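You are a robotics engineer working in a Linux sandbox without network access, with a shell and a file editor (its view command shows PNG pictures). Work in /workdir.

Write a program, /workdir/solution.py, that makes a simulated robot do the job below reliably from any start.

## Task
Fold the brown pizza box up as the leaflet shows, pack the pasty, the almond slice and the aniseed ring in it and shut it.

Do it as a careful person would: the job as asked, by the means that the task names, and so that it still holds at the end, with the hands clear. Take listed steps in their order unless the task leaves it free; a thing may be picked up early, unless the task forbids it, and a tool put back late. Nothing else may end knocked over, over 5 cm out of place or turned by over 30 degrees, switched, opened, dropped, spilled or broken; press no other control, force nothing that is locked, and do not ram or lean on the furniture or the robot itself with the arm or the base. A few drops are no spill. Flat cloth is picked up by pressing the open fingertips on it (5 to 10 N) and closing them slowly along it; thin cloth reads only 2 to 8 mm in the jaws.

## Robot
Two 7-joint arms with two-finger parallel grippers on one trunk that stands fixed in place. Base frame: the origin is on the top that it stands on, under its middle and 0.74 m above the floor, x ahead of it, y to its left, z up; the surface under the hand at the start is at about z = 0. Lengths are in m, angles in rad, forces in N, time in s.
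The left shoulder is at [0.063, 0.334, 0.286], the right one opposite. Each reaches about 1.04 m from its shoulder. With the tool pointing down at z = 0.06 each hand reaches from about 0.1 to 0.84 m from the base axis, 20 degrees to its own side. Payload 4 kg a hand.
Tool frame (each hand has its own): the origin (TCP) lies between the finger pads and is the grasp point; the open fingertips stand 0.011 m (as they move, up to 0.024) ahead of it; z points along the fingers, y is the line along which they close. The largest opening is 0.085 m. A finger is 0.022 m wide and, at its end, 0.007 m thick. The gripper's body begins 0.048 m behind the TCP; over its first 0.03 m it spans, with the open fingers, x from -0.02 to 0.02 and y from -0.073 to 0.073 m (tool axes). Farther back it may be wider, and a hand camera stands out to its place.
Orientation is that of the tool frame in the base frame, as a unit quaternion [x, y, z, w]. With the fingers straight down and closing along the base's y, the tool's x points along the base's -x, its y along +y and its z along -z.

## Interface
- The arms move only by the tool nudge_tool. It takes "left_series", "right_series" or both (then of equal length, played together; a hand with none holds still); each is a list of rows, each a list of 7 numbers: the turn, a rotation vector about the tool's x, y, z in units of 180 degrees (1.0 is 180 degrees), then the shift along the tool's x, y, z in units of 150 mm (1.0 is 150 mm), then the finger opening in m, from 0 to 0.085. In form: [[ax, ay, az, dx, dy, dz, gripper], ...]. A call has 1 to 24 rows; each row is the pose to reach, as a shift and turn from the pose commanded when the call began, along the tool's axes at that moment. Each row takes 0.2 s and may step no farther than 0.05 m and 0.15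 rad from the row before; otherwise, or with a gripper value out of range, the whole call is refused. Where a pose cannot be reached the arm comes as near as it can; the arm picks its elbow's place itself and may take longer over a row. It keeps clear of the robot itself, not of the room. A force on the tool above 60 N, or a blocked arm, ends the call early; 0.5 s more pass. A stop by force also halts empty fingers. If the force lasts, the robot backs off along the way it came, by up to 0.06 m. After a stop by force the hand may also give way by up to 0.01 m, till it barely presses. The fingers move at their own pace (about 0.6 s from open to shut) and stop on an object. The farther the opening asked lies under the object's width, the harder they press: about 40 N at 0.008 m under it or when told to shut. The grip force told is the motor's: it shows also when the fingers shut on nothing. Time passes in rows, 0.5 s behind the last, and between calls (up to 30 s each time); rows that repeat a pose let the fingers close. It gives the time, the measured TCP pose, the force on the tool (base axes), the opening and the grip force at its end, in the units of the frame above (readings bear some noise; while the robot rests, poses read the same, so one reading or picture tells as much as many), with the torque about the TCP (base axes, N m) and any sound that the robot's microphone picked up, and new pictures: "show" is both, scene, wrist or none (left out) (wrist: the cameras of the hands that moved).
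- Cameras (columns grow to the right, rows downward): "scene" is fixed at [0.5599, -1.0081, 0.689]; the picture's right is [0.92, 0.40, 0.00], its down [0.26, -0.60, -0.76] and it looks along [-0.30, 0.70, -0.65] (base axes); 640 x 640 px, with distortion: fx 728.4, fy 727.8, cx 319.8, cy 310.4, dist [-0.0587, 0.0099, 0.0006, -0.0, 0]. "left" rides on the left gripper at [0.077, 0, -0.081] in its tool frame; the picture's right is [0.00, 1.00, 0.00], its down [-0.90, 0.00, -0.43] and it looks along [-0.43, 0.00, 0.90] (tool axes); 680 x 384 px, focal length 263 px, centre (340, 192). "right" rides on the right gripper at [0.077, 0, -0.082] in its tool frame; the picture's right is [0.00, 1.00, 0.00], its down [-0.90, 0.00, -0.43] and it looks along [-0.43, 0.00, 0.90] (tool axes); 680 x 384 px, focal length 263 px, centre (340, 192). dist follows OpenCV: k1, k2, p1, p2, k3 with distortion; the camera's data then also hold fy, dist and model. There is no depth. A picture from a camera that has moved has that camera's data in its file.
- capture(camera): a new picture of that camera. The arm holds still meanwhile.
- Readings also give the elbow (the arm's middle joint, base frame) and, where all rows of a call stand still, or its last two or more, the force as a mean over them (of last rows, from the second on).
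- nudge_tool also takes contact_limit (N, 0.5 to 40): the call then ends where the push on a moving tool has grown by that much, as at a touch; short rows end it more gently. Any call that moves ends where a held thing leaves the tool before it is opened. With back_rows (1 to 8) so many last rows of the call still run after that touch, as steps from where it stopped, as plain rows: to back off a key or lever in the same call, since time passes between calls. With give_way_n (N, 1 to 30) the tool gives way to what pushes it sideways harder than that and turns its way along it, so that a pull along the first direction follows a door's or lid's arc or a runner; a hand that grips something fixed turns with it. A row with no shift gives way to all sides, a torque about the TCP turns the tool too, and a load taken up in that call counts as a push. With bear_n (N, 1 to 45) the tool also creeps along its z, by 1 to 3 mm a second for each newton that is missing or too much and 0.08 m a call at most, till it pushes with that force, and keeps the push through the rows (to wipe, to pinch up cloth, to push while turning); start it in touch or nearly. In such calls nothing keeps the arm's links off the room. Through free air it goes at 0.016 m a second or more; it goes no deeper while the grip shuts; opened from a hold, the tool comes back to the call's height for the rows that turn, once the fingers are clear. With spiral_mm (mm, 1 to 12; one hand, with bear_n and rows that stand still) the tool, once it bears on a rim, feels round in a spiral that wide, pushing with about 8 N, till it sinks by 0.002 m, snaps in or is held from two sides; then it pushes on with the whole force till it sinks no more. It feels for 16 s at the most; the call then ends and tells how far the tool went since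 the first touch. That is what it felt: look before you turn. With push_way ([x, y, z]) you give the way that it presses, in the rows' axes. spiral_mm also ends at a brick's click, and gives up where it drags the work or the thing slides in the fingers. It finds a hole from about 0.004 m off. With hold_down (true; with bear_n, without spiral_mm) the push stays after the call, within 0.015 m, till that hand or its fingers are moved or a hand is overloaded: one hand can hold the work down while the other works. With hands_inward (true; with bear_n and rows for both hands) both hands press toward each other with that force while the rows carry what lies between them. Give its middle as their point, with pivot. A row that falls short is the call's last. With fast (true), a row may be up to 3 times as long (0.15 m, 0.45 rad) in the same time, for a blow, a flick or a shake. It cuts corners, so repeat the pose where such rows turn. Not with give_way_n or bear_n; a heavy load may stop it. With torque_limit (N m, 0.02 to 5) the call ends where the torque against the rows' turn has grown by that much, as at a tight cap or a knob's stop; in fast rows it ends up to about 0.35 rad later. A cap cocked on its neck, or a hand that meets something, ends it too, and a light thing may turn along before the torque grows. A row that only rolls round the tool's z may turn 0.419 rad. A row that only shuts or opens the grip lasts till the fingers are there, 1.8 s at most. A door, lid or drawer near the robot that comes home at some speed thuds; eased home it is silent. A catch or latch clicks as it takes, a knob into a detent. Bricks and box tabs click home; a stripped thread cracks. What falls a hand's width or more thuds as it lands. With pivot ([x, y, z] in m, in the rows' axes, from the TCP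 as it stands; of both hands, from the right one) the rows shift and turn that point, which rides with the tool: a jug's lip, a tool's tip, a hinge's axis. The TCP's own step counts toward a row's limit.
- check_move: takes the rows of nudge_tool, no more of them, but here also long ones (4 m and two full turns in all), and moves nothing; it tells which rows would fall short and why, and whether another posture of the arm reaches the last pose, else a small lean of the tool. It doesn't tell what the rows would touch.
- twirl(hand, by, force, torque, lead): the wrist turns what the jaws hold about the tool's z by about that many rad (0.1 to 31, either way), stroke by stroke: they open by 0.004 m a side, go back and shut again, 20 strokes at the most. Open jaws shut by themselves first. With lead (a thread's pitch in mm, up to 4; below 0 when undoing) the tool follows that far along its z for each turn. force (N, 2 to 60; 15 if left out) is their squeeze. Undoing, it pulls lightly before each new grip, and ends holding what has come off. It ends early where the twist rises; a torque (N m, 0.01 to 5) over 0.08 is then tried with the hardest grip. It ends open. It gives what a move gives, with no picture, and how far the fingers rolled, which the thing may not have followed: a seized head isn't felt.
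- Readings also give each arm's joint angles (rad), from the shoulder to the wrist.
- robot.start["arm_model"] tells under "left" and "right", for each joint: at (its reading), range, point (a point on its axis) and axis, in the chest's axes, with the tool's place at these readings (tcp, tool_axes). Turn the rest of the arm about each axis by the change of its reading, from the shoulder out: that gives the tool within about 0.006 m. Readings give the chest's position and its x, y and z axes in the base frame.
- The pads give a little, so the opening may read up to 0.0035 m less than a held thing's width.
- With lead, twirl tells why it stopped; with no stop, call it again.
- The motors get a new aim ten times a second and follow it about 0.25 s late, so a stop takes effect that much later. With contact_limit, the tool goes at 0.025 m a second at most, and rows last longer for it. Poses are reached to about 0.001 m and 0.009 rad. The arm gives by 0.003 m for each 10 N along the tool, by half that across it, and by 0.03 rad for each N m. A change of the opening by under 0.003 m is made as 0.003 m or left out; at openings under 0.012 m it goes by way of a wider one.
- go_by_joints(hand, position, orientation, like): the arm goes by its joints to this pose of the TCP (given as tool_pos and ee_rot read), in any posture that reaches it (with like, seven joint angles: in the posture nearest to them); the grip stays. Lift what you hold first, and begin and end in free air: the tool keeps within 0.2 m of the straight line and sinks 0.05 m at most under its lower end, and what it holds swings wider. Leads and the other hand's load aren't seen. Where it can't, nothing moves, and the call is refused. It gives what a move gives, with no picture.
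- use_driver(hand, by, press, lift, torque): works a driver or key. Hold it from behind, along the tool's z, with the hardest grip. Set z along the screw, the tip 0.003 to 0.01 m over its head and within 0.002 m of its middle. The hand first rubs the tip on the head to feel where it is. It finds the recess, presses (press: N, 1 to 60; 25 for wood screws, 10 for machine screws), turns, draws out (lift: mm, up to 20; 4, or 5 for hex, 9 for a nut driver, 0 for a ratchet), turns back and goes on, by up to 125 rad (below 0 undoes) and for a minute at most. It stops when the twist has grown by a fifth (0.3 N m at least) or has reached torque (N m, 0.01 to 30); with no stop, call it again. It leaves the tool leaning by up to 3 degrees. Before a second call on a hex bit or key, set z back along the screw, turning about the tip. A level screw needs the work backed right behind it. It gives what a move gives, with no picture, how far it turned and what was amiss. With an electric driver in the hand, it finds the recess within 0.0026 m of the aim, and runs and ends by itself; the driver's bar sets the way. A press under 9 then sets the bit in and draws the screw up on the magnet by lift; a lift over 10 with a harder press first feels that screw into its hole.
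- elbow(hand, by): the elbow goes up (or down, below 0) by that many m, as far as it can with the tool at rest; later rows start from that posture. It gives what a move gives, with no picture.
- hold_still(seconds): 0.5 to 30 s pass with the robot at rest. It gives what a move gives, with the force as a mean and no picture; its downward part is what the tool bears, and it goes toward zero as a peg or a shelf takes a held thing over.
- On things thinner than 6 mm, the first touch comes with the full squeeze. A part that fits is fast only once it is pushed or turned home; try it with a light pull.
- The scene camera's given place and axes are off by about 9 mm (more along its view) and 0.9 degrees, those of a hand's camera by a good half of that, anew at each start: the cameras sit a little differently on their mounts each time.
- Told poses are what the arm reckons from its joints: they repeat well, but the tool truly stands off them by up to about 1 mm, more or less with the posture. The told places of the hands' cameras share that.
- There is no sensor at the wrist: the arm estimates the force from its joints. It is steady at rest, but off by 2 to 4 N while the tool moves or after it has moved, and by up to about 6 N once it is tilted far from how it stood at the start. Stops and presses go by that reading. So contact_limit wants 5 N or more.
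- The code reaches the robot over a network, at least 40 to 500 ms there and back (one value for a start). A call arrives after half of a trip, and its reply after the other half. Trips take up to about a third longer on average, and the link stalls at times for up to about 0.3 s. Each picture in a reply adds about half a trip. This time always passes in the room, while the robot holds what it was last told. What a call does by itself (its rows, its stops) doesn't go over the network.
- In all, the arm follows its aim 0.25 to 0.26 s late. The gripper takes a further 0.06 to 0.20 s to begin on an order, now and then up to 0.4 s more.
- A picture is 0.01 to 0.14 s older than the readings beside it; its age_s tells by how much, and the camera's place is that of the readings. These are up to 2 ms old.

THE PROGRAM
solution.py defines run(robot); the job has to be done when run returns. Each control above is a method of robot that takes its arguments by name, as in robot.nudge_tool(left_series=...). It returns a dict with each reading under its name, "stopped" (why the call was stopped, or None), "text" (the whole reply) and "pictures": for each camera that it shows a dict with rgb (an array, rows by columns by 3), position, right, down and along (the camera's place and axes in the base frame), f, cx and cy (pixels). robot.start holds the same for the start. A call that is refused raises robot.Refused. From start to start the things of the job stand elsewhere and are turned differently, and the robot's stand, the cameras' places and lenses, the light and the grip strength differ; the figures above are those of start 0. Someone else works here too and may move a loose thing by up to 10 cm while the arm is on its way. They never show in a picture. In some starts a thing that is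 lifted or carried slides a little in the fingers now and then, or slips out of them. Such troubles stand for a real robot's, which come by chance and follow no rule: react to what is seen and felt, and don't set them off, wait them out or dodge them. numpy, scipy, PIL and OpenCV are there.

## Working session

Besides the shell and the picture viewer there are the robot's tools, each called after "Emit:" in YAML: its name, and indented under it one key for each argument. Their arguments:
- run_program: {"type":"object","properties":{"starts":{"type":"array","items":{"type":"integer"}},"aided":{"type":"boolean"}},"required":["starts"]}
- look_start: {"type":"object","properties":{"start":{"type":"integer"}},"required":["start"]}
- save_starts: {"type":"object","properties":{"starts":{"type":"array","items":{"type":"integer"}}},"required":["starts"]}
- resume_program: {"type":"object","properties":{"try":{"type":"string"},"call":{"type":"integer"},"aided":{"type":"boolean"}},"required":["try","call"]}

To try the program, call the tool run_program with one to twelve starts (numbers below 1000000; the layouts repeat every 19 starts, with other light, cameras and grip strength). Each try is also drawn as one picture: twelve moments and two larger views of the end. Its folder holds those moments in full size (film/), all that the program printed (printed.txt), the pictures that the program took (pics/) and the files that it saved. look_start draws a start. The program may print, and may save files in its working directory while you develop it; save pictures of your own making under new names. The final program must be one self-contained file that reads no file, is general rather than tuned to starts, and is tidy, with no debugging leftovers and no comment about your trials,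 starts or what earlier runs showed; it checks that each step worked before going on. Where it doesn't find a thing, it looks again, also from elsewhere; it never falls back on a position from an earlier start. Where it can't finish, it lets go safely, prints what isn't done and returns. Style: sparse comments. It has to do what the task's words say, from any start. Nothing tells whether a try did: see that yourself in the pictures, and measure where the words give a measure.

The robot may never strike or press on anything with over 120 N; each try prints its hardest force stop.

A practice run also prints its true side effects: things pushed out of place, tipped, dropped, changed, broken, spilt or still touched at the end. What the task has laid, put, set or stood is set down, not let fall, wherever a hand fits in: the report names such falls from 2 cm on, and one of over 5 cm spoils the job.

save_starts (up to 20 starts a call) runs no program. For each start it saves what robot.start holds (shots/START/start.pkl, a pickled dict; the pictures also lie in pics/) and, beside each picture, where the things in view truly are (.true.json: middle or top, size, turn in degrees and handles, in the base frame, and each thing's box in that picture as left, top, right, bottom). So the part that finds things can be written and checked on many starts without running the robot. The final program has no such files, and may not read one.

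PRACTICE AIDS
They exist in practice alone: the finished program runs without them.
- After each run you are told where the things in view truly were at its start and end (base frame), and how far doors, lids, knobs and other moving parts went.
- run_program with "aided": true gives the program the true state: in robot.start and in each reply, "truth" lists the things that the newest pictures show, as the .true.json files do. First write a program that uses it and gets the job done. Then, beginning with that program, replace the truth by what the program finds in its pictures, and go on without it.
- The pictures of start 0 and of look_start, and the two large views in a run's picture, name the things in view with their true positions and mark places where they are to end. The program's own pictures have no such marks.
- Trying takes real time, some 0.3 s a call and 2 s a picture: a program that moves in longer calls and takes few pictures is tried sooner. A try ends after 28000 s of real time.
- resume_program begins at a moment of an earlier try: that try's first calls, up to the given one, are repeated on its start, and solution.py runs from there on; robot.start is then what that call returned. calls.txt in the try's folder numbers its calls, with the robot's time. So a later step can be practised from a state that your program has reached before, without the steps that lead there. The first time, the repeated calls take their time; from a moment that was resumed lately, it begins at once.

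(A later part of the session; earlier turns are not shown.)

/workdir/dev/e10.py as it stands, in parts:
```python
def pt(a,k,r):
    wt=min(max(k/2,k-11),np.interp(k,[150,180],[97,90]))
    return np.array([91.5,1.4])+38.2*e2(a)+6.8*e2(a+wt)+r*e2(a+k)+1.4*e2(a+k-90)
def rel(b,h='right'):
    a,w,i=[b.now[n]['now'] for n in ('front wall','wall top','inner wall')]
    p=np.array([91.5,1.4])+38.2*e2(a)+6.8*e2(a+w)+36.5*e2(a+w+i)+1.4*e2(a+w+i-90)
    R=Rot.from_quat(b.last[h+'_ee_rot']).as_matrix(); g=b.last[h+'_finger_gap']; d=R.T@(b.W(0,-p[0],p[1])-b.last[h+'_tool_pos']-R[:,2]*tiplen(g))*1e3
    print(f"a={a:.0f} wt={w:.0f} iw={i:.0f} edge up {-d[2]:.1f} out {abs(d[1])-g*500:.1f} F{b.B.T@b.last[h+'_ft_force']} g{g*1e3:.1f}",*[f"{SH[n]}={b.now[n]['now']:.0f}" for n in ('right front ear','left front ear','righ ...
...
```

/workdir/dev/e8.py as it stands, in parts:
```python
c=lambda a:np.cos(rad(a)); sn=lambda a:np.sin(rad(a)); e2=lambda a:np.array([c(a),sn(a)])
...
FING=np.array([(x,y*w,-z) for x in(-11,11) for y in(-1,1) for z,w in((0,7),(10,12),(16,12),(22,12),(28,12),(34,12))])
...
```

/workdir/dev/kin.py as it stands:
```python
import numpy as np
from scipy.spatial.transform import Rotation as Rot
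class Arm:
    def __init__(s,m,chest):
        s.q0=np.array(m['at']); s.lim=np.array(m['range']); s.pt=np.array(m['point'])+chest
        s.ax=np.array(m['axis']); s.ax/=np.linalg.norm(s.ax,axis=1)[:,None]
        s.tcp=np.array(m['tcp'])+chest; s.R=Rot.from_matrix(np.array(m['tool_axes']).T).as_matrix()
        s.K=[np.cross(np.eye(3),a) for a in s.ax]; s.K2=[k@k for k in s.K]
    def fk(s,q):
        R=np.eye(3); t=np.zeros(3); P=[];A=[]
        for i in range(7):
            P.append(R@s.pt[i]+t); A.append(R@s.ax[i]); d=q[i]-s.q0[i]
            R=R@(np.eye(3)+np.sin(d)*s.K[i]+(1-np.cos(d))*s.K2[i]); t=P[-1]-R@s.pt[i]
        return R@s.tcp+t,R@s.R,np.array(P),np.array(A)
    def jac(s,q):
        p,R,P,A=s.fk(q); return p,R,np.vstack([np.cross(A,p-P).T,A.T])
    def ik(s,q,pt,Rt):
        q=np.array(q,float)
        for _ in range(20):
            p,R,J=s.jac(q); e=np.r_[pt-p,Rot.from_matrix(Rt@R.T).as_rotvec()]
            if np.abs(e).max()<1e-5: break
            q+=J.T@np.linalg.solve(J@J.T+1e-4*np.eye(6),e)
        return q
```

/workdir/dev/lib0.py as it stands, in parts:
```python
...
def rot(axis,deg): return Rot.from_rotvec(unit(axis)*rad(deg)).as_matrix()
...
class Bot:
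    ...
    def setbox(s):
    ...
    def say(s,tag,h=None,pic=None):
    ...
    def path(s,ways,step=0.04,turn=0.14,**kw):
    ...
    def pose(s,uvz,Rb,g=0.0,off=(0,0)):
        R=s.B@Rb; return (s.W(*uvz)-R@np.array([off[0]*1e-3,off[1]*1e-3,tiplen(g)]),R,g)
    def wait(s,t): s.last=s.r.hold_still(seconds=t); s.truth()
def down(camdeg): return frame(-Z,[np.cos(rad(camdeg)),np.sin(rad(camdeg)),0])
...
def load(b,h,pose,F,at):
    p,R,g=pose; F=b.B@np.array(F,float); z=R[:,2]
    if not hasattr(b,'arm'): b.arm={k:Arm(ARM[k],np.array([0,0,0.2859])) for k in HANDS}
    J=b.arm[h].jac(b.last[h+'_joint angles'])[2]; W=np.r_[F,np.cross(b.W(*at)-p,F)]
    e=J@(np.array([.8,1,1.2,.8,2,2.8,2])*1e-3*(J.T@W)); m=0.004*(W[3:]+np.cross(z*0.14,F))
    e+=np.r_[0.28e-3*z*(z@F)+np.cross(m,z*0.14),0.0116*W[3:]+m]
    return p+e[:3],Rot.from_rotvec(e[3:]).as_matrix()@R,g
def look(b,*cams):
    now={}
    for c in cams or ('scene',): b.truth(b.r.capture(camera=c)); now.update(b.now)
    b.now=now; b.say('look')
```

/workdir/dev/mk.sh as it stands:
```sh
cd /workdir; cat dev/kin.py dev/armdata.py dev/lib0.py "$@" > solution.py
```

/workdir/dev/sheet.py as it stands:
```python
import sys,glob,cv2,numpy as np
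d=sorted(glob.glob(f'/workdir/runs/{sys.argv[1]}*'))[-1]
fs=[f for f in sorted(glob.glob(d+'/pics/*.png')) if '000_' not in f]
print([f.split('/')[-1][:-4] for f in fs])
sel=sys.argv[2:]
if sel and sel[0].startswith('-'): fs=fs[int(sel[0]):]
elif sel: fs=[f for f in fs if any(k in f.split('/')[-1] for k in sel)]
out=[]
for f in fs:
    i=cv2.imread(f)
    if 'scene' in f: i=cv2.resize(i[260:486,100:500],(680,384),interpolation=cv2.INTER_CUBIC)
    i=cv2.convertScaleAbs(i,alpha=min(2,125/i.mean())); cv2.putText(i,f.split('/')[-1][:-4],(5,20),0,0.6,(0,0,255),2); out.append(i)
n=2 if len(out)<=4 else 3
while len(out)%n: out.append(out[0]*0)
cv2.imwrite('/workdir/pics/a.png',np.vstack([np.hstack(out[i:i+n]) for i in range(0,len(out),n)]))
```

```bash
cd /workdir
cat > dev/e11.py <<'E'
def front(b):
    def P(wz,F=(0,0),t=5,g=45):
        RR=rot(X,t)@down(0); at=(0,-wz[0],wz[1])
        return load(b,'right',b.pose(at,RR,g/1e3,(0,-np.sign(RR[1,1])*g/2)),(0,-F[0],F[1]),at)
    def Q(wz,back,g,F=(0,0),t=28):
        RR=rot(X,t)@down(0); at=(0,-wz[0],wz[1])
        return load(b,'right',b.pose(at,RR,g/1e3,(0,np.sign(RR[1,1])*(g/2+back))),(0,-F[0],F[1]),at)
    def go(*w): b.path({'right':list(w)}); rel(b)
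    A=lambda a,k,F,T: P(pt(a,k,36)+[0,0.2],-F*e2(a)+T*e2(a+90))
    go(P((183,70)),P((180,8)),P((179,0),(0,-2)),P((174,0),(0,-2)),P((172.5,0),(-5,-2)),P((172.5,0),(-9,-1)))
    go(A(2,3,9,0.3),A(6,9,9,1),A(11,18,9,1.5),A(19,19,9,1.5),A(25,19,9,1.5))
    go(A(17,10,5,0.7),A(8,2,0,0),P((178,12)),P((179,3)))
    E=lambda a,k,F,T,t: P(pt(a,k,36.5)+[0,-9],-F*e2(a)+T*e2(a+90),t)
    go(E(7,1,0,0,3),E(7,2,5,0,3),E(15,10,8,0.7,0),E(22,19,10,1,-4),E(23,24,12,0,-7))
    go(*[E(a,k,F,0,-8) for a,k,F in ((23,32,10),(23,42,8),(24,55,7),(25,70,6))])
    D=lambda a,k,F=6: P(pt(a,k,27.5),-F*e2(a),-8)
    go(*[D(a,72) for a in (32,40,48,56,64)])
    go(*[D(a,72) for a in (72,80,86,92)])
    go(D(92,84),D(92,98)); b.wait(5); rel(b)
    go(D(85,80,4),D(70,65,2),D(52,52,0),P((125,70)))
    S=lambda a,k,F: Q(pt(a,k,29),6,38,-F*e2(a))
    go(Q((125,70),6,38),Q((118,58),6,38),S(52,54,0),S(62,62,2),S(72,68,3))
    go(S(82,74,4),S(90,78,5)); look(b,'right')
    def K(k,w=93):
        p=pt(90,k,np.interp(k,[90,150],[23,24])); t=np.interp(k,[90,180],[26,0])
        return Q(p,0,(w-p[0])/c(t),(0,-8*sn(k)),t)
    go(K(90,94),K(100,94),K(110))
    go(K(125),K(140)); look(b,'right')
    go(K(150),K(160))
    go(K(170),K(180)); look(b,'right')
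    go(*[b.pose((0,-88.1,15),down(0),0.003)]*2); look(b,'right')
    go(*[b.pose((0,-88.1,15),down(0),0.03)]*3)
    go(b.pose((0,-88,90),down(0),0.06)); look(b,'right','scene')
def run(robot):
    b=Bot(robot); look(b); b.setbox(); front(b)
E
sh dev/mk.sh dev/e3.py dev/e8.py dev/e10.py dev/e11.py
```

```text
(no output)
```

Emit:
resume_program:
  try: "015_start1"
  call: 53
  aided: true

```text
start 1: the program ran to its end; ended at 164 s after 26 calls; force stops 0; side effects: bake box is still touched; picture: runs/018_start1/film.png
truly, at the start (base frame, m): brown pizza box middle [0.345, -0.419, 0.002], turned 17.0 degrees; pasty middle [0.609, -0.513, 0.023], turned 137.0 degrees; brown pizza box inside top [0.344, -0.417, 0.003], turned 17.0 degrees; almond slice middle [0.553, -0.574, 0.023], turned 137.0 degrees; aniseed ring middle [0.495, -0.637, 0.022], turned 137.0 degrees; brown pizza box inner wall middle [0.391, -0.567, 0.002], turned to 0.0 degrees (shut 90.0, open 0.0); baking board middle [0.553, -0.574, 0.006], turned 137.0 degrees; brown pizza box wall top middle [0.384, -0.546, 0.002], turned to 0.0 degrees (shut 90.0, open 0.0); brown pizza box right front ear middle [0.478, -0.494, 0.002], turned to 0.0 degrees (shut 90.0, open 0.0); brown pizza box front wall middle [0.377, -0.525, 0.002], turned to -0.0 degrees (shut 90.0, open 0.0); brown pizza box lid flap middle [0.251, -0.116, 0.002], turned to 0.0 degrees (shut 90.0, open 0.0); brown pizza box right lid wing middle [0.372, -0.181, 0.002], turned to 0.0 degrees (shut 90.0, open 0.0); brown pizza box leaflet middle [0.563, -0.186, 0.133], turned -50.0 degrees; brown pizza box left front ear middle [0.277, -0.557, 0.002], turned to 0.0 degrees (shut 90.0, open 0.0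); brown pizza box right side middle [0.446, -0.387, 0.002], turned to 0.0 degrees (shut 90.0, open 0.0); brown pizza box lid middle [0.28, -0.212, 0.002], turned to 0.0 degrees (shut 90.0, open 0.0)
truly, at the end (base frame, m): brown pizza box middle [0.326, -0.372, 0.002], turned 17.0 degrees; pasty middle [0.609, -0.513, 0.023], turned 137.0 degrees; brown pizza box inside top [0.325, -0.37, 0.003], turned 17.0 degrees; almond slice middle [0.553, -0.574, 0.023], turned 137.0 degrees; aniseed ring middle [0.495, -0.637, 0.022], turned 137.0 degrees; brown pizza box inner wall middle [0.366, -0.501, 0.036], turned to 2.2 degrees (shut 90.0, open 0.0); brown pizza box right side middle [0.411, -0.345, 0.021], turned to 82.7 degrees (shut 90.0, open 0.0); brown pizza box left side middle [0.241, -0.398, 0.021], turned to 83.5 degrees (shut 90.0, open 0.0); brown pizza box wall top middle [0.364, -0.495, 0.015], turned to 57.2 degrees (shut 90.0, open 0.0); brown pizza box front wall middle [0.358, -0.477, 0.007], turned to 15.4 degrees (shut 90.0, open 0.0); brown pizza box right front ear middle [0.417, -0.442, 0.023], turned to 76.2 degrees (shut 90.0, open 0.0); brown pizza box left front ear middle [0.29, -0.481, 0.023], turned to 74.1 degrees (shut 90.0, open 0.0); brown pizza box back wall middle [0.293, -0.266, 0.002], turned to 0.0 degrees (shut 90.0, open 0.0); brown pizza box right back ear middle [0.363, -0.263, 0.023], turned to 76.8 degrees (shut 90.0, open 0.0); brown pizza box left back ear middle [0.234, -0.302, 0.023], turned to 76.2 degrees (shut 90.0, open 0.0); brown pizza box lid middle [0.262, -0.165, 0.002], turned to -0.0 degrees (shut 90.0, open 0.0)
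truly, parts that move: brown pizza box inner wall turns from 90 (shut) to 0 (open) degrees: 0 at the start, 0 to 22.7 on the way, 2.2 at the end; brown pizza box wall top turns from 90 (shut) to 0 (open) degrees: 0 at the start, 0 to 99.5 on the way, 57.2 at the end; brown pizza box right front ear turns from 90 (shut) to 0 (open) degrees: 0 at the start, 0 to 116.4 on the way, 76.2 at the end; brown pizza box front wall turns from 90 (shut) to 0 (open) degrees: -0 at the start, -0 to 92.5 on the way, 15.4 at the end; brown pizza box lid flap turns from 90 (shut) to 0 (open) degrees: 0 at the start, 0 to 0 on the way, 0 at the end; brown pizza box right lid wing turns from 90 (shut) to 0 (open) degrees: 0 at the start, 0 to 0 on the way, 0 at the end; brown pizza box left front ear turns from 90 (shut) to 0 (open) degrees: 0 at the start, 0 to 116.4 on the way, 74.1 at the end; brown pizza box right side turns from 90 (shut) to 0 (open) degrees: 0 at the start, 0 to 85.4 on the way, 82.7 at the end
127s look: rfe=76 lfe=74 rbe=77 lbe=76 rs=80 ls=81 box[-0.4 -0.1  1. ] y18.0 t0 taken
a=0 wt=-0 iw=-0 edge up 0.0 out 1.1 F[-0.3 -7.   1.5] g45.6 rfe=76 lfe=74 rs=80 ls=81
a=23 wt=12 iw=10 edge up 1.0 out 1.8 F[ 1.4 -6.1  0.1] g45.6 rfe=76 lfe=74 rs=80 ls=81
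a=5 wt=1 iw=1 edge up 5.6 out -6.7 F[ 0.5 -0.6  1.1] g44.9 rfe=76 lfe=74 rs=80 ls=81
a=18 wt=16 iw=14 edge up 4.8 out 1.1 F[  0.  -11.6   4.5] g46.4 rfe=76 lfe=74 rs=80 ls=81
a=18 wt=68 iw=13 edge up 5.2 out 0.3 F[ 0.7 -4.1  3.2] g45.2 rfe=76 lfe=74 rs=80 ls=81
a=56 wt=74 iw=10 edge up 4.1 out -2.0 F[-0.2 -2.7  1. ] g45.2 rfe=79 lfe=79 rs=78 ls=78
a=84 wt=72 iw=9 edge up 2.5 out -3.2 F[-0.1 -2.3  3.9] g45.2 rfe=104 lfe=104 rs=79 ls=79
a=92 wt=67 iw=23 edge up 3.4 out -11.1 F[-1.8 -2.3 12.7] g46.8 rfe=116 lfe=116 rs=84 ls=84
a=92 wt=70 iw=23 edge up 2.5 out -10.0 F[-1.  -1.1 10.5] g46.4 rfe=116 lfe=116 rs=85 ls=85
a=51 wt=38 iw=10 edge up 2.9 out -14.7 F[ 0.1 -0.3  0. ] g44.9 rfe=81 lfe=81 rs=83 ls=83
a=47 wt=44 iw=10 edge up 24.6 out -18.5 F[-0.3 -3.2  1.8] g38.0 rfe=78 lfe=77 rs=81 ls=80
a=66 wt=72 iw=6 edge up 10.1 out -1.4 F[-2.6 -9.8 20.4] g43.6 rfe=83 lfe=83 rs=79 ls=78
151s look: iw=6 wt=72 fw=67 rfe=83 lfe=83 rbe=77 lbe=76 rs=79 ls=78 box[-0.4 -0.1  1. ] y18.0 t0
a=41 wt=93 iw=3 edge up 16.4 out -3.7 F[ 0.3 -2.7  6. ] g31.2 rfe=77 lfe=77 rs=82 ls=82 stopped in row 3 (right hand): the held thing left the tool; the commanded pose is now the measured one
a=-0 wt=100 iw=5 edge up 35.0 out 21.0 F[ 0.1 -4.6  4. ] g25.6 rfe=76 lfe=74 rs=83 ls=84
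155s look: iw=5 wt=99 rfe=76 lfe=74 rbe=77 lbe=76 rs=83 ls=84 box[ 0.9 34.1  2. ] y17.0 t0
a=0 wt=93 iw=4 edge up 35.2 out 30.3 F[ 0.6 -4.4  2.6] g17.9 rfe=76 lfe=74 rs=83 ls=84
a=3 wt=87 iw=4 edge up 32.5 out 35.1 F[-0.  -5.4  2.7] g10.8 rfe=76 lfe=74 rs=83 ls=84
158s look: iw=4 wt=87 fw=3 rfe=76 lfe=74 rbe=77 lbe=76 rs=83 ls=84 box[ 0.8 37.3  2. ] y17.0 t0
a=5 wt=82 iw=2 edge up 34.8 out 42.7 F[ 0.4 -3.9  3. ] g3.6 rfe=76 lfe=74 rs=83 ls=84
160s look: iw=2 wt=82 fw=5 rfe=76 lfe=74 rbe=77 lbe=76 rs=83 ls=84 box[ 0.4 42.6  2. ] y17.0 t0
a=15 wt=57 iw=2 edge up 40.9 out 40.5 F[0.6 0.  1. ] g29.6 rfe=76 lfe=74 rs=83 ls=84
a=15 wt=57 iw=2 edge up -34.8 out 25.5 F[-0.  -0.1 -0.2] g59.5 rfe=76 lfe=74 rs=83 ls=84
163s look: iw=2 wt=57 fw=15 rfe=76 lfe=74 rbe=77 lbe=76 rs=83 ls=84 box[ 0.1 41.7  2. ] y17.0 t0
```

```bash
cd /workdir
cat > dev/e12.py <<'E'
def over(b,s,v,top):
    RR=rot(Y,0)@down(-90); g=0.06; off=(0,30*s*np.sign(RR[0,1]))
    P=lambda u,z,F=(0,0): load(b,'right',b.pose((s*u,v,z),RR,g,off),(s*F[0],0,F[1]),(s*u,v,z))
    D=lambda a,F=8: P(86.5+29*c(a)+1.4*sn(a),1.4+29*sn(a)-1.4*c(a),(-F*sn(a),F*c(a)))
    b.path({'right':[P(118,70),P(118,70),P(115,28)]+[D(a) for a in (90,105,120,135)]+[D(142,12),D(148,16),D(top,18)]}); b.say(top,'right'); b.wait(7); b.say(top,'right')
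    b.path({'right':[D(140,5),D(110,2),P(105,30),P(105,70)]}); b.say('off')
def ear(b,h,s,e,Rb,top):
    H=np.array([86.5*s,88.2*e,0]); pts=FING@Rb.T; z0=10-pts[:,2].min(); pts=pts[pts[:,2]+z0<36]
    def E(a,dz=0,r=30,du=0):
        er=np.array([-s*sn(a),e*c(a),0]); et=np.array([-s*c(a),-e*sn(a),0])
        return b.pose(H+r*er-et*(1.4+(pts@et).max())+Z*(z0+dz)+X*s*du,Rb)
    b.path({h:[E(0,45,du=28)]*2+[E(0,du=28)]+[E(a) for a in np.linspace(0,top,8)]},step=0.03); b.wait(4); b.say(f'ear{top}',h)
    b.path({h:[E(a) for a in (110,80)]+[E(70,50)]},step=0.025)
def front(b):
    def P(wz,F=(0,0),t=5,g=45):
        RR=rot(X,t)@down(0); at=(0,-wz[0],wz[1])
        return load(b,'right',b.pose(at,RR,g/1e3,(0,-np.sign(RR[1,1])*g/2)),(0,-F[0],F[1]),at)
    def Q(wz,back,g,F=(0,0),t=15):
        RR=rot(X,t)@down(0); at=(0,-wz[0],wz[1])
        return load(b,'right',b.pose(at,RR,g/1e3,(0,np.sign(RR[1,1])*(g/2+back))),(0,-F[0],F[1]),at)
    def go(*w): b.path({'right':list(w)}); rel(b)
    A=lambda a,k,F,T: P(pt(a,k,36)+[0,0.2],-F*e2(a)+T*e2(a+90))
    go(P((183,70)),P((180,8)),P((179,0),(0,-2)),P((174,0),(0,-2)),P((172.5,0),(-5,-2)),P((172.5,0),(-9,-1)))
    go(A(2,3,9,0.3),A(6,9,9,1),*[A(a,19,9,1.5) for a in (11,19,28,38,48,58,66)])
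    go(A(52,10,5,0.7),A(36,2,0,0),P((170,48)),P((230,50)))
    go(*[Q((185,45),7,0)]*3,Q((180,26),7,0))
    go(*[Q(pt(a,k,36.5)+[2,-15],7,0,2.5*e2(a+90)) for a,k in ((32,2),(44,5),(56,8),(68,10),(80,10),(90,12))])
    D=lambda k,g=0: Q(pt(92,k,np.interp(k,[20,70],[22,29])),7,g,6*e2(182+k))
    go(D(22),D(34),D(46))
    go(D(58),D(70))
    go(*[D(70,g) for g in (4,8,12,16,20,24,28,32,36)]); look(b,'right')
    def K(k,w=93):
        p=pt(90,k,np.interp(k,[90,150],[23,24])); t=np.interp(k,[110,180],[15,0])
        return Q(p,0,(w-p[0])/c(t),(0,-8*sn(k)),t)
    go(K(80,100),K(90,97),K(100,94),K(110))
    go(K(125),K(140)); look(b,'right')
    go(K(150),K(160))
    go(K(170),K(180)); look(b,'right')
    go(*[b.pose((0,-88.1,15),down(0),0.003)]*2); look(b,'right')
    go(*[b.pose((0,-88.1,15),down(0),0.03)]*3)
    go(b.pose((0,-88,90),down(0),0.06)); look(b,'right','scene')
def run(robot):
    b=Bot(robot); look(b); b.setbox()
    over(b,-1,-40,155); over(b,1,-20,155)
    ear(b,'right',1,-1,down(-90),138); ear(b,'right',-1,-1,down(-90),138)
    b.path({'right':[b.pose((0,-170,80),down(0),0.06)]}); look(b); b.setbox()
    front(b)
E
sh dev/mk.sh dev/e3.py dev/e8.py dev/e10.py dev/e12.py
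```

```text
(no output)
```

Emit:
resume_program:
  try: "010_start1"
  call: 25
  aided: true

```text
start 1: the program ran to its end; ended at 119 s after 36 calls; force stops 0; side effects: bake box is still touched; picture: runs/019_start1/film.png
truly, at the start (base frame, m): brown pizza box middle [0.345, -0.419, 0.002], turned 17.0 degrees; pasty middle [0.609, -0.513, 0.023], turned 137.0 degrees; brown pizza box inside top [0.344, -0.417, 0.003], turned 17.0 degrees; almond slice middle [0.553, -0.574, 0.023], turned 137.0 degrees; aniseed ring middle [0.495, -0.637, 0.022], turned 137.0 degrees; brown pizza box inner wall middle [0.391, -0.567, 0.002], turned to 0.0 degrees (shut 90.0, open 0.0); baking board middle [0.553, -0.574, 0.006], turned 137.0 degrees; brown pizza box wall top middle [0.384, -0.546, 0.002], turned to 0.0 degrees (shut 90.0, open 0.0); brown pizza box right front ear middle [0.478, -0.494, 0.002], turned to 0.0 degrees (shut 90.0, open 0.0); brown pizza box front wall middle [0.377, -0.525, 0.002], turned to -0.0 degrees (shut 90.0, open 0.0); brown pizza box lid flap middle [0.251, -0.116, 0.002], turned to 0.0 degrees (shut 90.0, open 0.0); brown pizza box right lid wing middle [0.372, -0.181, 0.002], turned to 0.0 degrees (shut 90.0, open 0.0); brown pizza box leaflet middle [0.563, -0.186, 0.133], turned -50.0 degrees; brown pizza box left front ear middle [0.277, -0.557, 0.002], turned to 0.0 degrees (shut 90.0, open 0.0); brown pizza box right side middle [0.446, -0.387, 0.002], turned to 0.0 degrees (shut 90.0, open 0.0); brown pizza box lid middle [0.28, -0.212, 0.002], turned to 0.0 degrees (shut 90.0, open 0.0)
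truly, at the end (base frame, m): brown pizza box middle [0.345, -0.425, 0.002], turned 17.0 degrees; pasty middle [0.609, -0.513, 0.023], turned 137.0 degrees; brown pizza box inside top [0.345, -0.423, 0.003], turned 17.0 degrees; almond slice middle [0.553, -0.574, 0.023], turned 137.0 degrees; aniseed ring middle [0.495, -0.637, 0.022], turned 137.0 degrees; brown pizza box back wall middle [0.313, -0.319, 0.002], turned to 0.1 degrees (shut 90.0, open 0.0); brown pizza box inner wall middle [0.374, -0.519, 0.05], turned to 32.9 degrees (shut 90.0, open 0.0); brown pizza box wall top middle [0.378, -0.534, 0.035], turned to 55.7 degrees (shut 90.0, open 0.0); brown pizza box front wall middle [0.375, -0.524, 0.017], turned to 51.3 degrees (shut 90.0, open 0.0); brown pizza box right front ear middle [0.431, -0.492, 0.02], turned to 87.1 degrees (shut 90.0, open 0.0); brown pizza box left side middle [0.263, -0.45, 0.021], turned to 90.7 degrees (shut 90.0, open 0.0); brown pizza box left back ear middle [0.219, -0.353, 0.02], turned to -37.8 degrees (shut 90.0, open 0.0); brown pizza box right back ear middle [0.408, -0.294, 0.02], turned to -32.4 degrees (shut 90.0, open 0.0); brown pizza box right side middle [0.428, -0.399, 0.021], turned to 90.5 degrees (shut 90.0, open 0.0); brown pizza box left front ear middle [0.311, -0.528, 0.02], turned to 87.3 degrees (shut 90.0, open 0.0); brown pizza box lid middle [0.282, -0.218, 0.002], turned to -0.1 degrees (shut 90.0, open 0.0)
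truly, parts that move: brown pizza box inner wall turns from 90 (shut) to 0 (open) degrees: 0 at the start, 0 to 60.1 on the way, 32.9 at the end; brown pizza box wall top turns from 90 (shut) to 0 (open) degrees: 0 at the start, 0 to 98.2 on the way, 55.7 at the end; brown pizza box right front ear turns from 90 (shut) to 0 (open) degrees: 0 at the start, -66.4 to 134.7 on the way, 87.1 at the end; brown pizza box front wall turns from 90 (shut) to 0 (open) degrees: -0 at the start, -0 to 93.4 on the way, 51.3 at the end; brown pizza box lid flap turns from 90 (shut) to 0 (open) degrees: 0 at the start, 0 to 0 on the way, 0 at the end; brown pizza box right lid wing turns from 90 (shut) to 0 (open) degrees: 0 at the start, 0 to 0 on the way, 0 at the end; brown pizza box left front ear turns from 90 (shut) to 0 (open) degrees: 0 at the start, -70.1 to 132.1 on the way, 87.3 at the end; brown pizza box right side turns from 90 (shut) to 0 (open) degrees: 0 at the start, 0 to 156.8 on the way, 90.5 at the end
[ 28.5 -19.5  12.9] F[ 3.  -2.  10.1] g61.2
66s off: rfe=-32 rbe=-32 lbe=-38 rs=91 ls=93 box[-0.3 -0.3  1. ] y18.0 t0
74s ear138: rfe=134 lfe=-38 rbe=-32 lbe=-38 rs=88 ls=93 box[-0.3 -0.3  1. ] y18.0 t0 | r tip[ 52.5 -78.1  10.1] F[-1.  -2.2 -0.6] g0.0
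85s ear138: rfe=77 lfe=131 rbe=-32 lbe=-38 rs=87 ls=91 box[-1.3 -0.   1. ] y17.0 t0 | r tip[-53.7 -78.1  10. ] F[-0.4 -1.3 -0.6] g0.0
90s look: rfe=77 lfe=75 rbe=-32 lbe=-38 rs=87 ls=89 box[-1.3 -0.   1. ] y17.0 t0
a=-0 wt=-0 iw=-0 edge up -0.3 out 1.0 F[ 0.1 -7.1  1.8] g46.0 rfe=77 lfe=75 rs=87 ls=89
a=65 wt=12 iw=11 edge up 2.7 out -0.1 F[ 0.6 -3.5  4.7] g46.0 rfe=85 lfe=85 rs=84 ls=83
a=30 wt=1 iw=1 edge up -14.3 out 21.8 F[-0.3 -0.1 -0.3] g45.2 rfe=77 lfe=75 rs=84 ls=83
a=30 wt=1 iw=1 edge up 10.2 out 28.3 F[ 0.1 -1.1 -0.3] g0.0 rfe=77 lfe=75 rs=84 ls=83
a=91 wt=8 iw=6 edge up 13.6 out 15.0 F[ 1.5 -3.9 -1.3] g0.0 rfe=91 lfe=91 rs=82 ls=81
a=93 wt=28 iw=12 edge up 8.2 out 16.5 F[ 0.8 -7.4  1.8] g0.0 rfe=116 lfe=113 rs=82 ls=81
a=93 wt=55 iw=12 edge up 1.5 out 16.1 F[ 0.6 -4.7  3.7] g0.0 rfe=116 lfe=113 rs=82 ls=81
a=91 wt=63 iw=10 edge up 0.6 out 11.0 F[1.8 1.2 4.3] g36.4 rfe=100 lfe=101 rs=82 ls=81
105s look: iw=10 wt=63 fw=90 rfe=100 lfe=100 rbe=-32 lbe=-38 rs=82 ls=81 box[-0.3  0.3  1. ] y17.0 t0
a=91 wt=94 iw=13 edge up -5.4 out 11.2 F[ 0.7 -0.7  5.5] g32.4 rfe=96 lfe=95 rs=90 ls=90
a=91 wt=98 iw=31 edge up -9.0 out 9.8 F[-0.5 -1.3  3.3] g26.8 rfe=93 lfe=93 rs=91 ls=91 stopped in row 2 (right hand): the held thing left the tool; the commanded pose is now the measured one
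109s look: iw=31 wt=98 fw=91 rfe=93 lfe=92 rbe=-32 lbe=-38 rs=91 ls=91 box[-0.3  0.3  2. ] y17.0 t0 stopped in row 2 (right hand): the held thing left the tool; the commanded pose is now the measured one
a=90 wt=98 iw=56 edge up -13.0 out 6.4 F[-2.4 -1.6  9.9] g18.5 rfe=90 lfe=90 rs=91 ls=91
a=88 wt=98 iw=59 edge up -9.1 out 5.8 F[-0.9  3.4  5.4] g19.2 rfe=89 lfe=89 rs=91 ls=91
112s look: iw=59 wt=98 fw=88 rfe=89 lfe=89 rbe=-32 lbe=-38 rs=91 ls=91 box[-0.6 -0.6  2. ] y17.0 t0
a=88 wt=97 iw=60 edge up -9.1 out 5.9 F[-1.5  3.1  6.3] g19.2 rfe=89 lfe=89 rs=91 ls=91
114s look: iw=60 wt=97 fw=88 rfe=89 lfe=89 rbe=-32 lbe=-38 rs=91 ls=91 box[-0.6 -0.6  2. ] y17.0 t0
a=88 wt=94 iw=59 edge up -5.7 out 5.1 F[-1.   2.4  0.5] g30.4 rfe=89 lfe=89 rs=91 ls=91
a=51 wt=56 iw=33 edge up -26.4 out -28.2 F[-0.9  0.8  0.3] g60.5 rfe=87 lfe=87 rs=90 ls=91
118s look: iw=33 wt=56 fw=51 rfe=87 lfe=87 rbe=-32 lbe=-38 rs=90 ls=91 box[-1.8 -4.5  2. ] y17.0 t0
```

```bash
cd /workdir; head -5 runs/019_start1/printed.txt | cut -c1-170; sed -n '48,62p' runs/019_start1/calls.txt; python3 dev/sheet.py 019 -6; python3 -c "
import cv2
i=cv2.imread('pics/a.png'); cv2.imwrite('pics/a.png',i[:384,680:])"
```

```text
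40s look: rbe=-0 rs=68 ls=63 box[-0.3 -0.3  1. ] y18.0 t0 taken
43s 155: rfe=-0 lfe=-19 rbe=-0 lbe=-19 rs=68 ls=144 box[-0.3 -0.3  1. ] y18.0 t0 | r tip[-31.6 -40.8  18.6] F[-7.6 -0.4 23.1] g62.8
51s 155: rfe=-0 lfe=-70 rbe=-0 lbe=-70 rs=68 ls=158 box[-0.3 -0.3  1. ] y18.0 t0 | r tip[-28.8 -40.8  13.3] F[-2.6 -0.1 10.4] g61.2
53s off: lfe=-38 rbe=-0 lbe=-38 rs=68 ls=93 box[-0.3 -0.3  1. ] y18.0 t0
56s 155: rfe=-15 lfe=-38 rbe=-15 lbe=-38 rs=142 ls=93 box[-0.3 -0.3  1. ] y18.0 t0 | r tip[ 32.  -19.3  18.3] F[ 5.9  0.6 19.5] g62.4
48 105.4 s nudge_tool
49 105.7 s capture
50 107.3 s nudge_tool
51 109.2 s nudge_tool
52 109.4 s capture
53 110.9 s nudge_tool
54 112.1 s nudge_tool
55 112.3 s capture
56 113.6 s nudge_tool
57 113.9 s capture
58 116.4 s nudge_tool
59 118.0 s nudge_tool
60 118.2 s capture
61 118.6 s capture
['033_scene', '034_scene', '054_scene', '065_right', '069_right', '072_right', '074_right', '078_right', '079_scene']
```

View /workdir/pics/a.png

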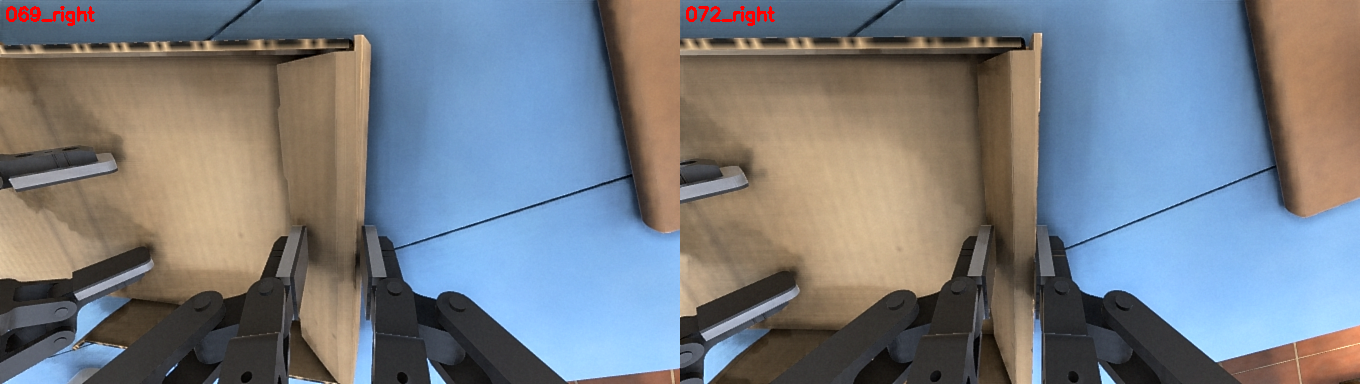

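```bash
cd /workdir
cat > dev/e13.py <<'E'
def run(robot):
    b=Bot(robot); look(b); b.setbox()
    def go(*w): b.path({'right':list(w)}); rel(b); print('   grip',b.last['right_finger_force'])
    O=lambda z,g,gc=None,t=0: b.pose((0,-93+g/2,z),rot(X,t)@down(0),g/1e3)[:2]+((g if gc is None else gc)/1e3,)
    go(O(14,24),O(10,26),O(5,27))
    go(O(5,22),O(5,20,16))
    go(O(5,17,0),O(5,17,0)); b.wait(3); rel(b)
    for z in (7,9,11): go(O(z,b.last['right_finger_gap']*1e3-2,0))
    go(O(5,b.last['right_finger_gap']*1e3,0)); look(b,'right')
    go(*[O(6,12,30)]*3)
    go(b.pose((0,-88,90),down(0),0.06)); look(b,'right','scene')
E
sh dev/mk.sh dev/e3.py dev/e8.py dev/e10.py dev/e13.py
```

```text
(no output)
```

Emit:
resume_program:
  try: "019_start1"
  call: 55
  aided: true

```text
start 1: the program ran to its end; ended at 128 s after 14 calls; force stops 0; side effects: bake box is still touched; picture: runs/020_start1/film.png
truly, at the start (base frame, m): brown pizza box middle [0.345, -0.419, 0.002], turned 17.0 degrees; pasty middle [0.609, -0.513, 0.023], turned 137.0 degrees; brown pizza box inside top [0.344, -0.417, 0.003], turned 17.0 degrees; almond slice middle [0.553, -0.574, 0.023], turned 137.0 degrees; aniseed ring middle [0.495, -0.637, 0.022], turned 137.0 degrees; brown pizza box inner wall middle [0.391, -0.567, 0.002], turned to 0.0 degrees (shut 90.0, open 0.0); baking board middle [0.553, -0.574, 0.006], turned 137.0 degrees; brown pizza box wall top middle [0.384, -0.546, 0.002], turned to 0.0 degrees (shut 90.0, open 0.0); brown pizza box right front ear middle [0.478, -0.494, 0.002], turned to 0.0 degrees (shut 90.0, open 0.0); brown pizza box front wall middle [0.377, -0.525, 0.002], turned to -0.0 degrees (shut 90.0, open 0.0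); brown pizza box lid flap middle [0.251, -0.116, 0.002], turned to 0.0 degrees (shut 90.0, open 0.0); brown pizza box right lid wing middle [0.372, -0.181, 0.002], turned to 0.0 degrees (shut 90.0, open 0.0); brown pizza box leaflet middle [0.563, -0.186, 0.133], turned -50.0 degrees; brown pizza box left front ear middle [0.277, -0.557, 0.002], turned to 0.0 degrees (shut 90.0, open 0.0); brown pizza box right side middle [0.446, -0.387, 0.002], turned to 0.0 degrees (shut 90.0, open 0.0); brown pizza box lid middle [0.28, -0.212, 0.002], turned to 0.0 degrees (shut 90.0, open 0.0)
truly, at the end (base frame, m): brown pizza box middle [0.346, -0.424, 0.002], turned 17.0 degrees; pasty middle [0.609, -0.513, 0.023], turned 137.0 degrees; brown pizza box inside top [0.345, -0.423, 0.003], turned 17.0 degrees; almond slice middle [0.553, -0.574, 0.023], turned 137.0 degrees; aniseed ring middle [0.495, -0.637, 0.022], turned 137.0 degrees; brown pizza box back wall middle [0.312, -0.319, 0.002], turned to 0.0 degrees (shut 90.0, open 0.0); brown pizza box wall top middle [0.372, -0.509, 0.04], turned to 75.7 degrees (shut 90.0, open 0.0); brown pizza box inner wall middle [0.371, -0.505, 0.023], turned to 102.9 degrees (shut 90.0, open 0.0); brown pizza box front wall middle [0.373, -0.512, 0.021], turned to 89.5 degrees (shut 90.0, open 0.0); brown pizza box left side middle [0.263, -0.45, 0.021], turned to 90.8 degrees (shut 90.0, open 0.0); brown pizza box right side middle [0.428, -0.399, 0.021], turned to 90.7 degrees (shut 90.0, open 0.0); brown pizza box left back ear middle [0.219, -0.354, 0.021], turned to -37.8 degrees (shut 90.0, open 0.0); brown pizza box right back ear middle [0.407, -0.293, 0.02], turned to -32.4 degrees (shut 90.0, open 0.0); brown pizza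 box lid middle [0.281, -0.218, 0.002], turned to -0.0 degrees (shut 90.0, open 0.0); brown pizza box left lid wing middle [0.188, -0.244, 0.002], turned to 0.0 degrees (shut 90.0, open 0.0); brown pizza box right lid wing middle [0.372, -0.187, 0.002], turned to -0.0 degrees (shut 90.0, open 0.0)
truly, parts that move: brown pizza box inner wall turns from 90 (shut) to 0 (open) degrees: 0 at the start, 0 to 109.5 on the way, 102.9 at the end; brown pizza box wall top turns from 90 (shut) to 0 (open) degrees: 0 at the start, 0 to 98.2 on the way, 75.7 at the end; brown pizza box right front ear turns from 90 (shut) to 0 (open) degrees: 0 at the start, -66.4 to 134.7 on the way, 89.5 at the end; brown pizza box front wall turns from 90 (shut) to 0 (open) degrees: -0 at the start, -0 to 93.4 on the way, 89.5 at the end; brown pizza box lid flap turns from 90 (shut) to 0 (open) degrees: 0 at the start, 0 to 0 on the way, 0 at the end; brown pizza box right lid wing turns from 90 (shut) to 0 (open) degrees: 0 at the start, 0 to 0 on the way, -0 at the end; brown pizza box left front ear turns from 90 (shut) to 0 (open) degrees: 0 at the start, -70.1 to 132.1 on the way, 89.4 at the end; brown pizza box right side turns from 90 (shut) to 0 (open) degrees: 0 at the start, 0 to 156.8 on the way, 90.7 at the end
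112s look: iw=59 wt=97 fw=88 rfe=89 rbe=-32 lbe=-38 rs=91 ls=91 box[0.4 0.1 2. ] y17.0 t0 taken
a=88 wt=98 iw=58 edge up 3.5 out 0.6 F[0.7 2.1 1.7] g26.4 rfe=89 rs=91 ls=91
   grip 1.6
a=90 wt=82 iw=80 edge up 2.5 out 3.0 F[-0.3  1.3  0.5] g20.8 rfe=90 rs=91 ls=91
   grip 14.9
a=90 wt=71 iw=109 edge up 1.2 out 1.1 F[ 0.2 -2.6  0.4] g9.2 rfe=90 rs=91 ls=91
   grip 23.4
a=90 wt=71 iw=109 edge up 1.1 out 0.9 F[ 0.2 -2.9  0.2] g9.2 rfe=90 rs=91 ls=91
a=90 wt=71 iw=109 edge up -0.2 out 3.4 F[ 0.1  2.4 -0.7] g9.2 rfe=90 rs=91 ls=91
   grip 22.9
a=90 wt=71 iw=109 edge up -1.6 out 3.5 F[-0.3  2.  -0.8] g9.2 rfe=90 rs=91 ls=91
   grip 22.8
a=90 wt=71 iw=110 edge up -3.7 out 4.0 F[-0.4  2.1 -1.6] g9.2 rfe=90 rs=91 ls=91
   grip 23.1
a=90 wt=72 iw=109 edge up 1.2 out 3.8 F[-0.5 -0.8  1.2] g9.2 rfe=90 rs=91 ls=91
   grip 23.3
124s look: iw=109 wt=72 fw=90 rfe=90 rbe=-32 lbe=-38 rs=91 ls=91 box[ 0.2 -4.   2. ] y17.0 t0
a=90 wt=75 iw=104 edge up -0.6 out -6.5 F[ 0.  -0.9  0.4] g30.4 rfe=90 rs=91 ls=91
   grip 0.1
a=90 wt=75 iw=103 edge up -84.2 out -21.1 F[-0.2 -0.7 -0.2] g60.5 rfe=90 rs=91 ls=91
   grip 0.0
127s look: iw=103 wt=76 fw=90 rbe=-32 lbe=-38 rs=91 ls=91 box[ 0.5 -3.1  2. ] y17.0 t0
```

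```bash
cd /workdir; python3 -c "
import pickle
L=pickle.load(open('runs/020_start1/log.pkl','rb'))
print(L[2]['text']); print([k for k in L[2]])
for l in L: print(l['t'],l['left_ft_force'],[x for x in l['text'].split('\n') if 'sound' in x or 'click' in x or 'heard' in x])
"; tail -4 runs/020_start1/calls.txt
cat > dev/e14.py <<'E'
def run(robot):
    b=Bot(robot); look(b); b.setbox()
    def go(*w): b.path({'right':list(w)}); rel(b)
    T=lambda z,F: load(b,'right',b.pose((0,-86,z),down(0),0),(0,0,-F),(0,-86,z))
    go(*[T(60,0)]*4,T(45,0))
    for F in (5,10,15,20,25,32,40): go(T(41,F))
    go(T(41,10),T(41,0),T(60,0)); look(b,'right','scene')
E
sh dev/mk.sh dev/e3.py dev/e8.py dev/e10.py dev/e14.py
```

```text
t: 117.0
left_tool_pos: [0.3252, -0.3631, 0.0246]
left_ee_rot: [0.561, 0.765, -0.186, 0.256]
left_ft_force: [-1.7, 0.9, 3.4]
left_moment: [-0.04, -0.38, 0.12]
left_finger_gap: 0.0605
left_finger_force: 0.7
left_joint angles: [1.101, 1.012, -0.148, 1.435, 0.742, 0.079, 2.546]
left_elbow: [0.2261, 0.0149, 0.5101]
right_tool_pos: [0.3724, -0.5056, 0.0287]
right_ee_rot: [0.988, 0.152, 0.002, 0.012]
right_ft_force: [1.0, -2.4, 0.4]
right_moment: [0.19, -0.02, 0.05]
right_finger_gap: 0.0092
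right_finger_force: 23.4
right_joint angles: [-0.707, 0.632, -0.283, 2.159, 0.492, 0.394, 0.326]
right_elbow: [0.2441, -0.495, 0.626]
right joints allow a turn about the tool's z of: [5.061, -3.491]
chest position: [-0.0001, -0.0001, 0.2858]
chest axes: [[1.0, 0.0, 0.0], [0.0, 1.0, -0.0001], [0.0, 0.0001, 1.0]]
['stopped', 'text', 't', 'left_tool_pos', 'left_ee_rot', 'left_ft_force', 'left_moment', 'left_finger_gap', 'left_finger_force', 'left_joint angles', 'left_elbow', 'right_tool_pos', 'right_ee_rot', 'right_ft_force', 'right_moment', 'right_finger_gap', 'right_finger_force', 'right_joint angles', 'right_elbow', "right joints allow a turn about the tool's z of", 'chest position', 'chest axes', 'truth', 'way']
114.6 [-1.1, -1.2, 1.6] []
115.8 [-1.4, 0.4, 3.9] []
117.0 [-1.7, 0.9, 3.4] []
121.6 [0.6, -2.0, 3.8] []
122.5 [0.9, -2.0, 4.1] []
123.5 [1.1, -2.4, 4.4] []
124.4 [1.2, -2.9, 4.0] []
126.1 [1.2, -2.3, 4.2] []
127.2 [1.1, -2.3, 4.2] []
66 126.1 s nudge_tool
67 127.2 s nudge_tool
68 127.5 s capture
69 127.8 s capture
```

Emit:
resume_program:
  try: "020_start1"
  call: 69
  aided: true

```text
start 1: the program ran to its end; ended at 139 s after 12 calls; force stops 0; side effects: bake box is still touched; picture: runs/021_start1/film.png
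truly, at the start (base frame, m): brown pizza box middle [0.345, -0.419, 0.002], turned 17.0 degrees; pasty middle [0.609, -0.513, 0.023], turned 137.0 degrees; brown pizza box inside top [0.344, -0.417, 0.003], turned 17.0 degrees; almond slice middle [0.553, -0.574, 0.023], turned 137.0 degrees; aniseed ring middle [0.495, -0.637, 0.022], turned 137.0 degrees; brown pizza box inner wall middle [0.391, -0.567, 0.002], turned to 0.0 degrees (shut 90.0, open 0.0); baking board middle [0.553, -0.574, 0.006], turned 137.0 degrees; brown pizza box wall top middle [0.384, -0.546, 0.002], turned to 0.0 degrees (shut 90.0, open 0.0); brown pizza box right front ear middle [0.478, -0.494, 0.002], turned to 0.0 degrees (shut 90.0, open 0.0); brown pizza box front wall middle [0.377, -0.525, 0.002], turned to -0.0 degrees (shut 90.0, open 0.0); brown pizza box lid flap middle [0.251, -0.116, 0.002], turned to 0.0 degrees (shut 90.0, open 0.0); brown pizza box right lid wing middle [0.372, -0.181, 0.002], turned to 0.0 degrees (shut 90.0, open 0.0); brown pizza box leaflet middle [0.563, -0.186, 0.133], turned -50.0 degrees; brown pizza box left front ear middle [0.277, -0.557, 0.002], turned to 0.0 degrees (shut 90.0, open 0.0); brown pizza box right side middle [0.446, -0.387, 0.002], turned to 0.0 degrees (shut 90.0, open 0.0); brown pizza box lid middle [0.28, -0.212, 0.002], turned to 0.0 degrees (shut 90.0, open 0.0)
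truly, at the end (base frame, m): brown pizza box middle [0.346, -0.424, 0.002], turned 17.0 degrees; pasty middle [0.609, -0.513, 0.023], turned 137.0 degrees; brown pizza box inside top [0.345, -0.423, 0.003], turned 17.0 degrees; almond slice middle [0.553, -0.574, 0.023], turned 137.0 degrees; aniseed ring middle [0.495, -0.637, 0.022], turned 137.0 degrees; brown pizza box wall top middle [0.372, -0.509, 0.039], turned to 93.9 degrees (shut 90.0, open 0.0); brown pizza box back wall middle [0.312, -0.319, 0.002], turned to 0.0 degrees (shut 90.0, open 0.0); brown pizza box front wall middle [0.373, -0.512, 0.021], turned to 89.2 degrees (shut 90.0, open 0.0); brown pizza box inner wall middle [0.371, -0.505, 0.02], turned to 85.0 degrees (shut 90.0, open 0.0); brown pizza box left side middle [0.263, -0.45, 0.021], turned to 90.7 degrees (shut 90.0, open 0.0); brown pizza box right side middle [0.428, -0.398, 0.021], turned to 90.6 degrees (shut 90.0, open 0.0); brown pizza box left back ear middle [0.219, -0.354, 0.021], turned to -37.8 degrees (shut 90.0, open 0.0); brown pizza box right back ear middle [0.407, -0.293, 0.02], turned to -32.4 degrees (shut 90.0, open 0.0); brown pizza box lid middle [0.281, -0.218, 0.002], turned to -0.0 degrees (shut 90.0, open 0.0); brown pizza box left lid wing middle [0.188, -0.244, 0.002], turned to 0.0 degrees (shut 90.0, open 0.0); baking board middle [0.553, -0.574, 0.006], turned 137.0 degrees
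truly, parts that move: brown pizza box inner wall turns from 90 (shut) to 0 (open) degrees: 0 at the start, 0 to 109.5 on the way, 85 at the end; brown pizza box wall top turns from 90 (shut) to 0 (open) degrees: 0 at the start, 0 to 97.5 on the way, 93.9 at the end; brown pizza box right front ear turns from 90 (shut) to 0 (open) degrees: 0 at the start, 0 to 89.8 on the way, 89.5 at the end; brown pizza box front wall turns from 90 (shut) to 0 (open) degrees: -0 at the start, -0 to 90.5 on the way, 89.2 at the end; brown pizza box lid flap turns from 90 (shut) to 0 (open) degrees: 0 at the start, 0 to 0 on the way, 0 at the end; brown pizza box right lid wing turns from 90 (shut) to 0 (open) degrees: 0 at the start, 0 to 0 on the way, -0 at the end; brown pizza box left front ear turns from 90 (shut) to 0 (open) degrees: 0 at the start, 0 to 0 on the way, 0 at the end; brown pizza box right side turns from 90 (shut) to 0 (open) degrees: 0 at the start, 0 to 90.7 on the way, 90.6 at the end
128s look: iw=103 wt=76 fw=90 rfe=90 rbe=-32 lbe=-38 rs=91 ls=91 box[0.5 0.3 2. ] y17.0 t0 taken
a=89 wt=76 iw=103 edge up -39.8 out 4.0 F[-0.1 -0.5 -0.5] g0.0 rfe=90 rs=91 ls=91
a=89 wt=81 iw=98 edge up -37.1 out 4.1 F[-0.2 -0.6  5.3] g0.0 rfe=90 rs=91 ls=91 heard: click, click
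a=89 wt=81 iw=98 edge up -36.9 out 4.1 F[-1.4 -0.2 10.8] g0.0 rfe=90 rs=91 ls=91
a=89 wt=83 iw=96 edge up -36.9 out 4.0 F[-0.3 -0.1 14.5] g0.0 rfe=90 rs=91 ls=91
a=89 wt=85 iw=94 edge up -36.8 out 3.7 F[-0.8  0.6 17.5] g0.0 rfe=90 rs=91 ls=91
a=90 wt=90 iw=89 edge up -37.1 out 3.1 F[-0.9  0.3 22. ] g0.0 rfe=90 rs=91 ls=91
a=90 wt=94 iw=85 edge up -37.1 out 3.4 F[ 0.6  0.8 26.5] g0.0 rfe=90 rs=91 ls=91
a=90 wt=95 iw=85 edge up -37.0 out 3.1 F[-0.9  0.4 36.8] g0.0 rfe=90 rs=91 ls=91
a=89 wt=94 iw=85 edge up -57.1 out 3.6 F[-0.3 -0.1 -0.8] g0.0 rfe=90 rs=91 ls=91
138s look: iw=85 wt=94 fw=89 rbe=-32 lbe=-38 rs=91 ls=91 box[0.5 0.3 2. ] y17.0 t0
```

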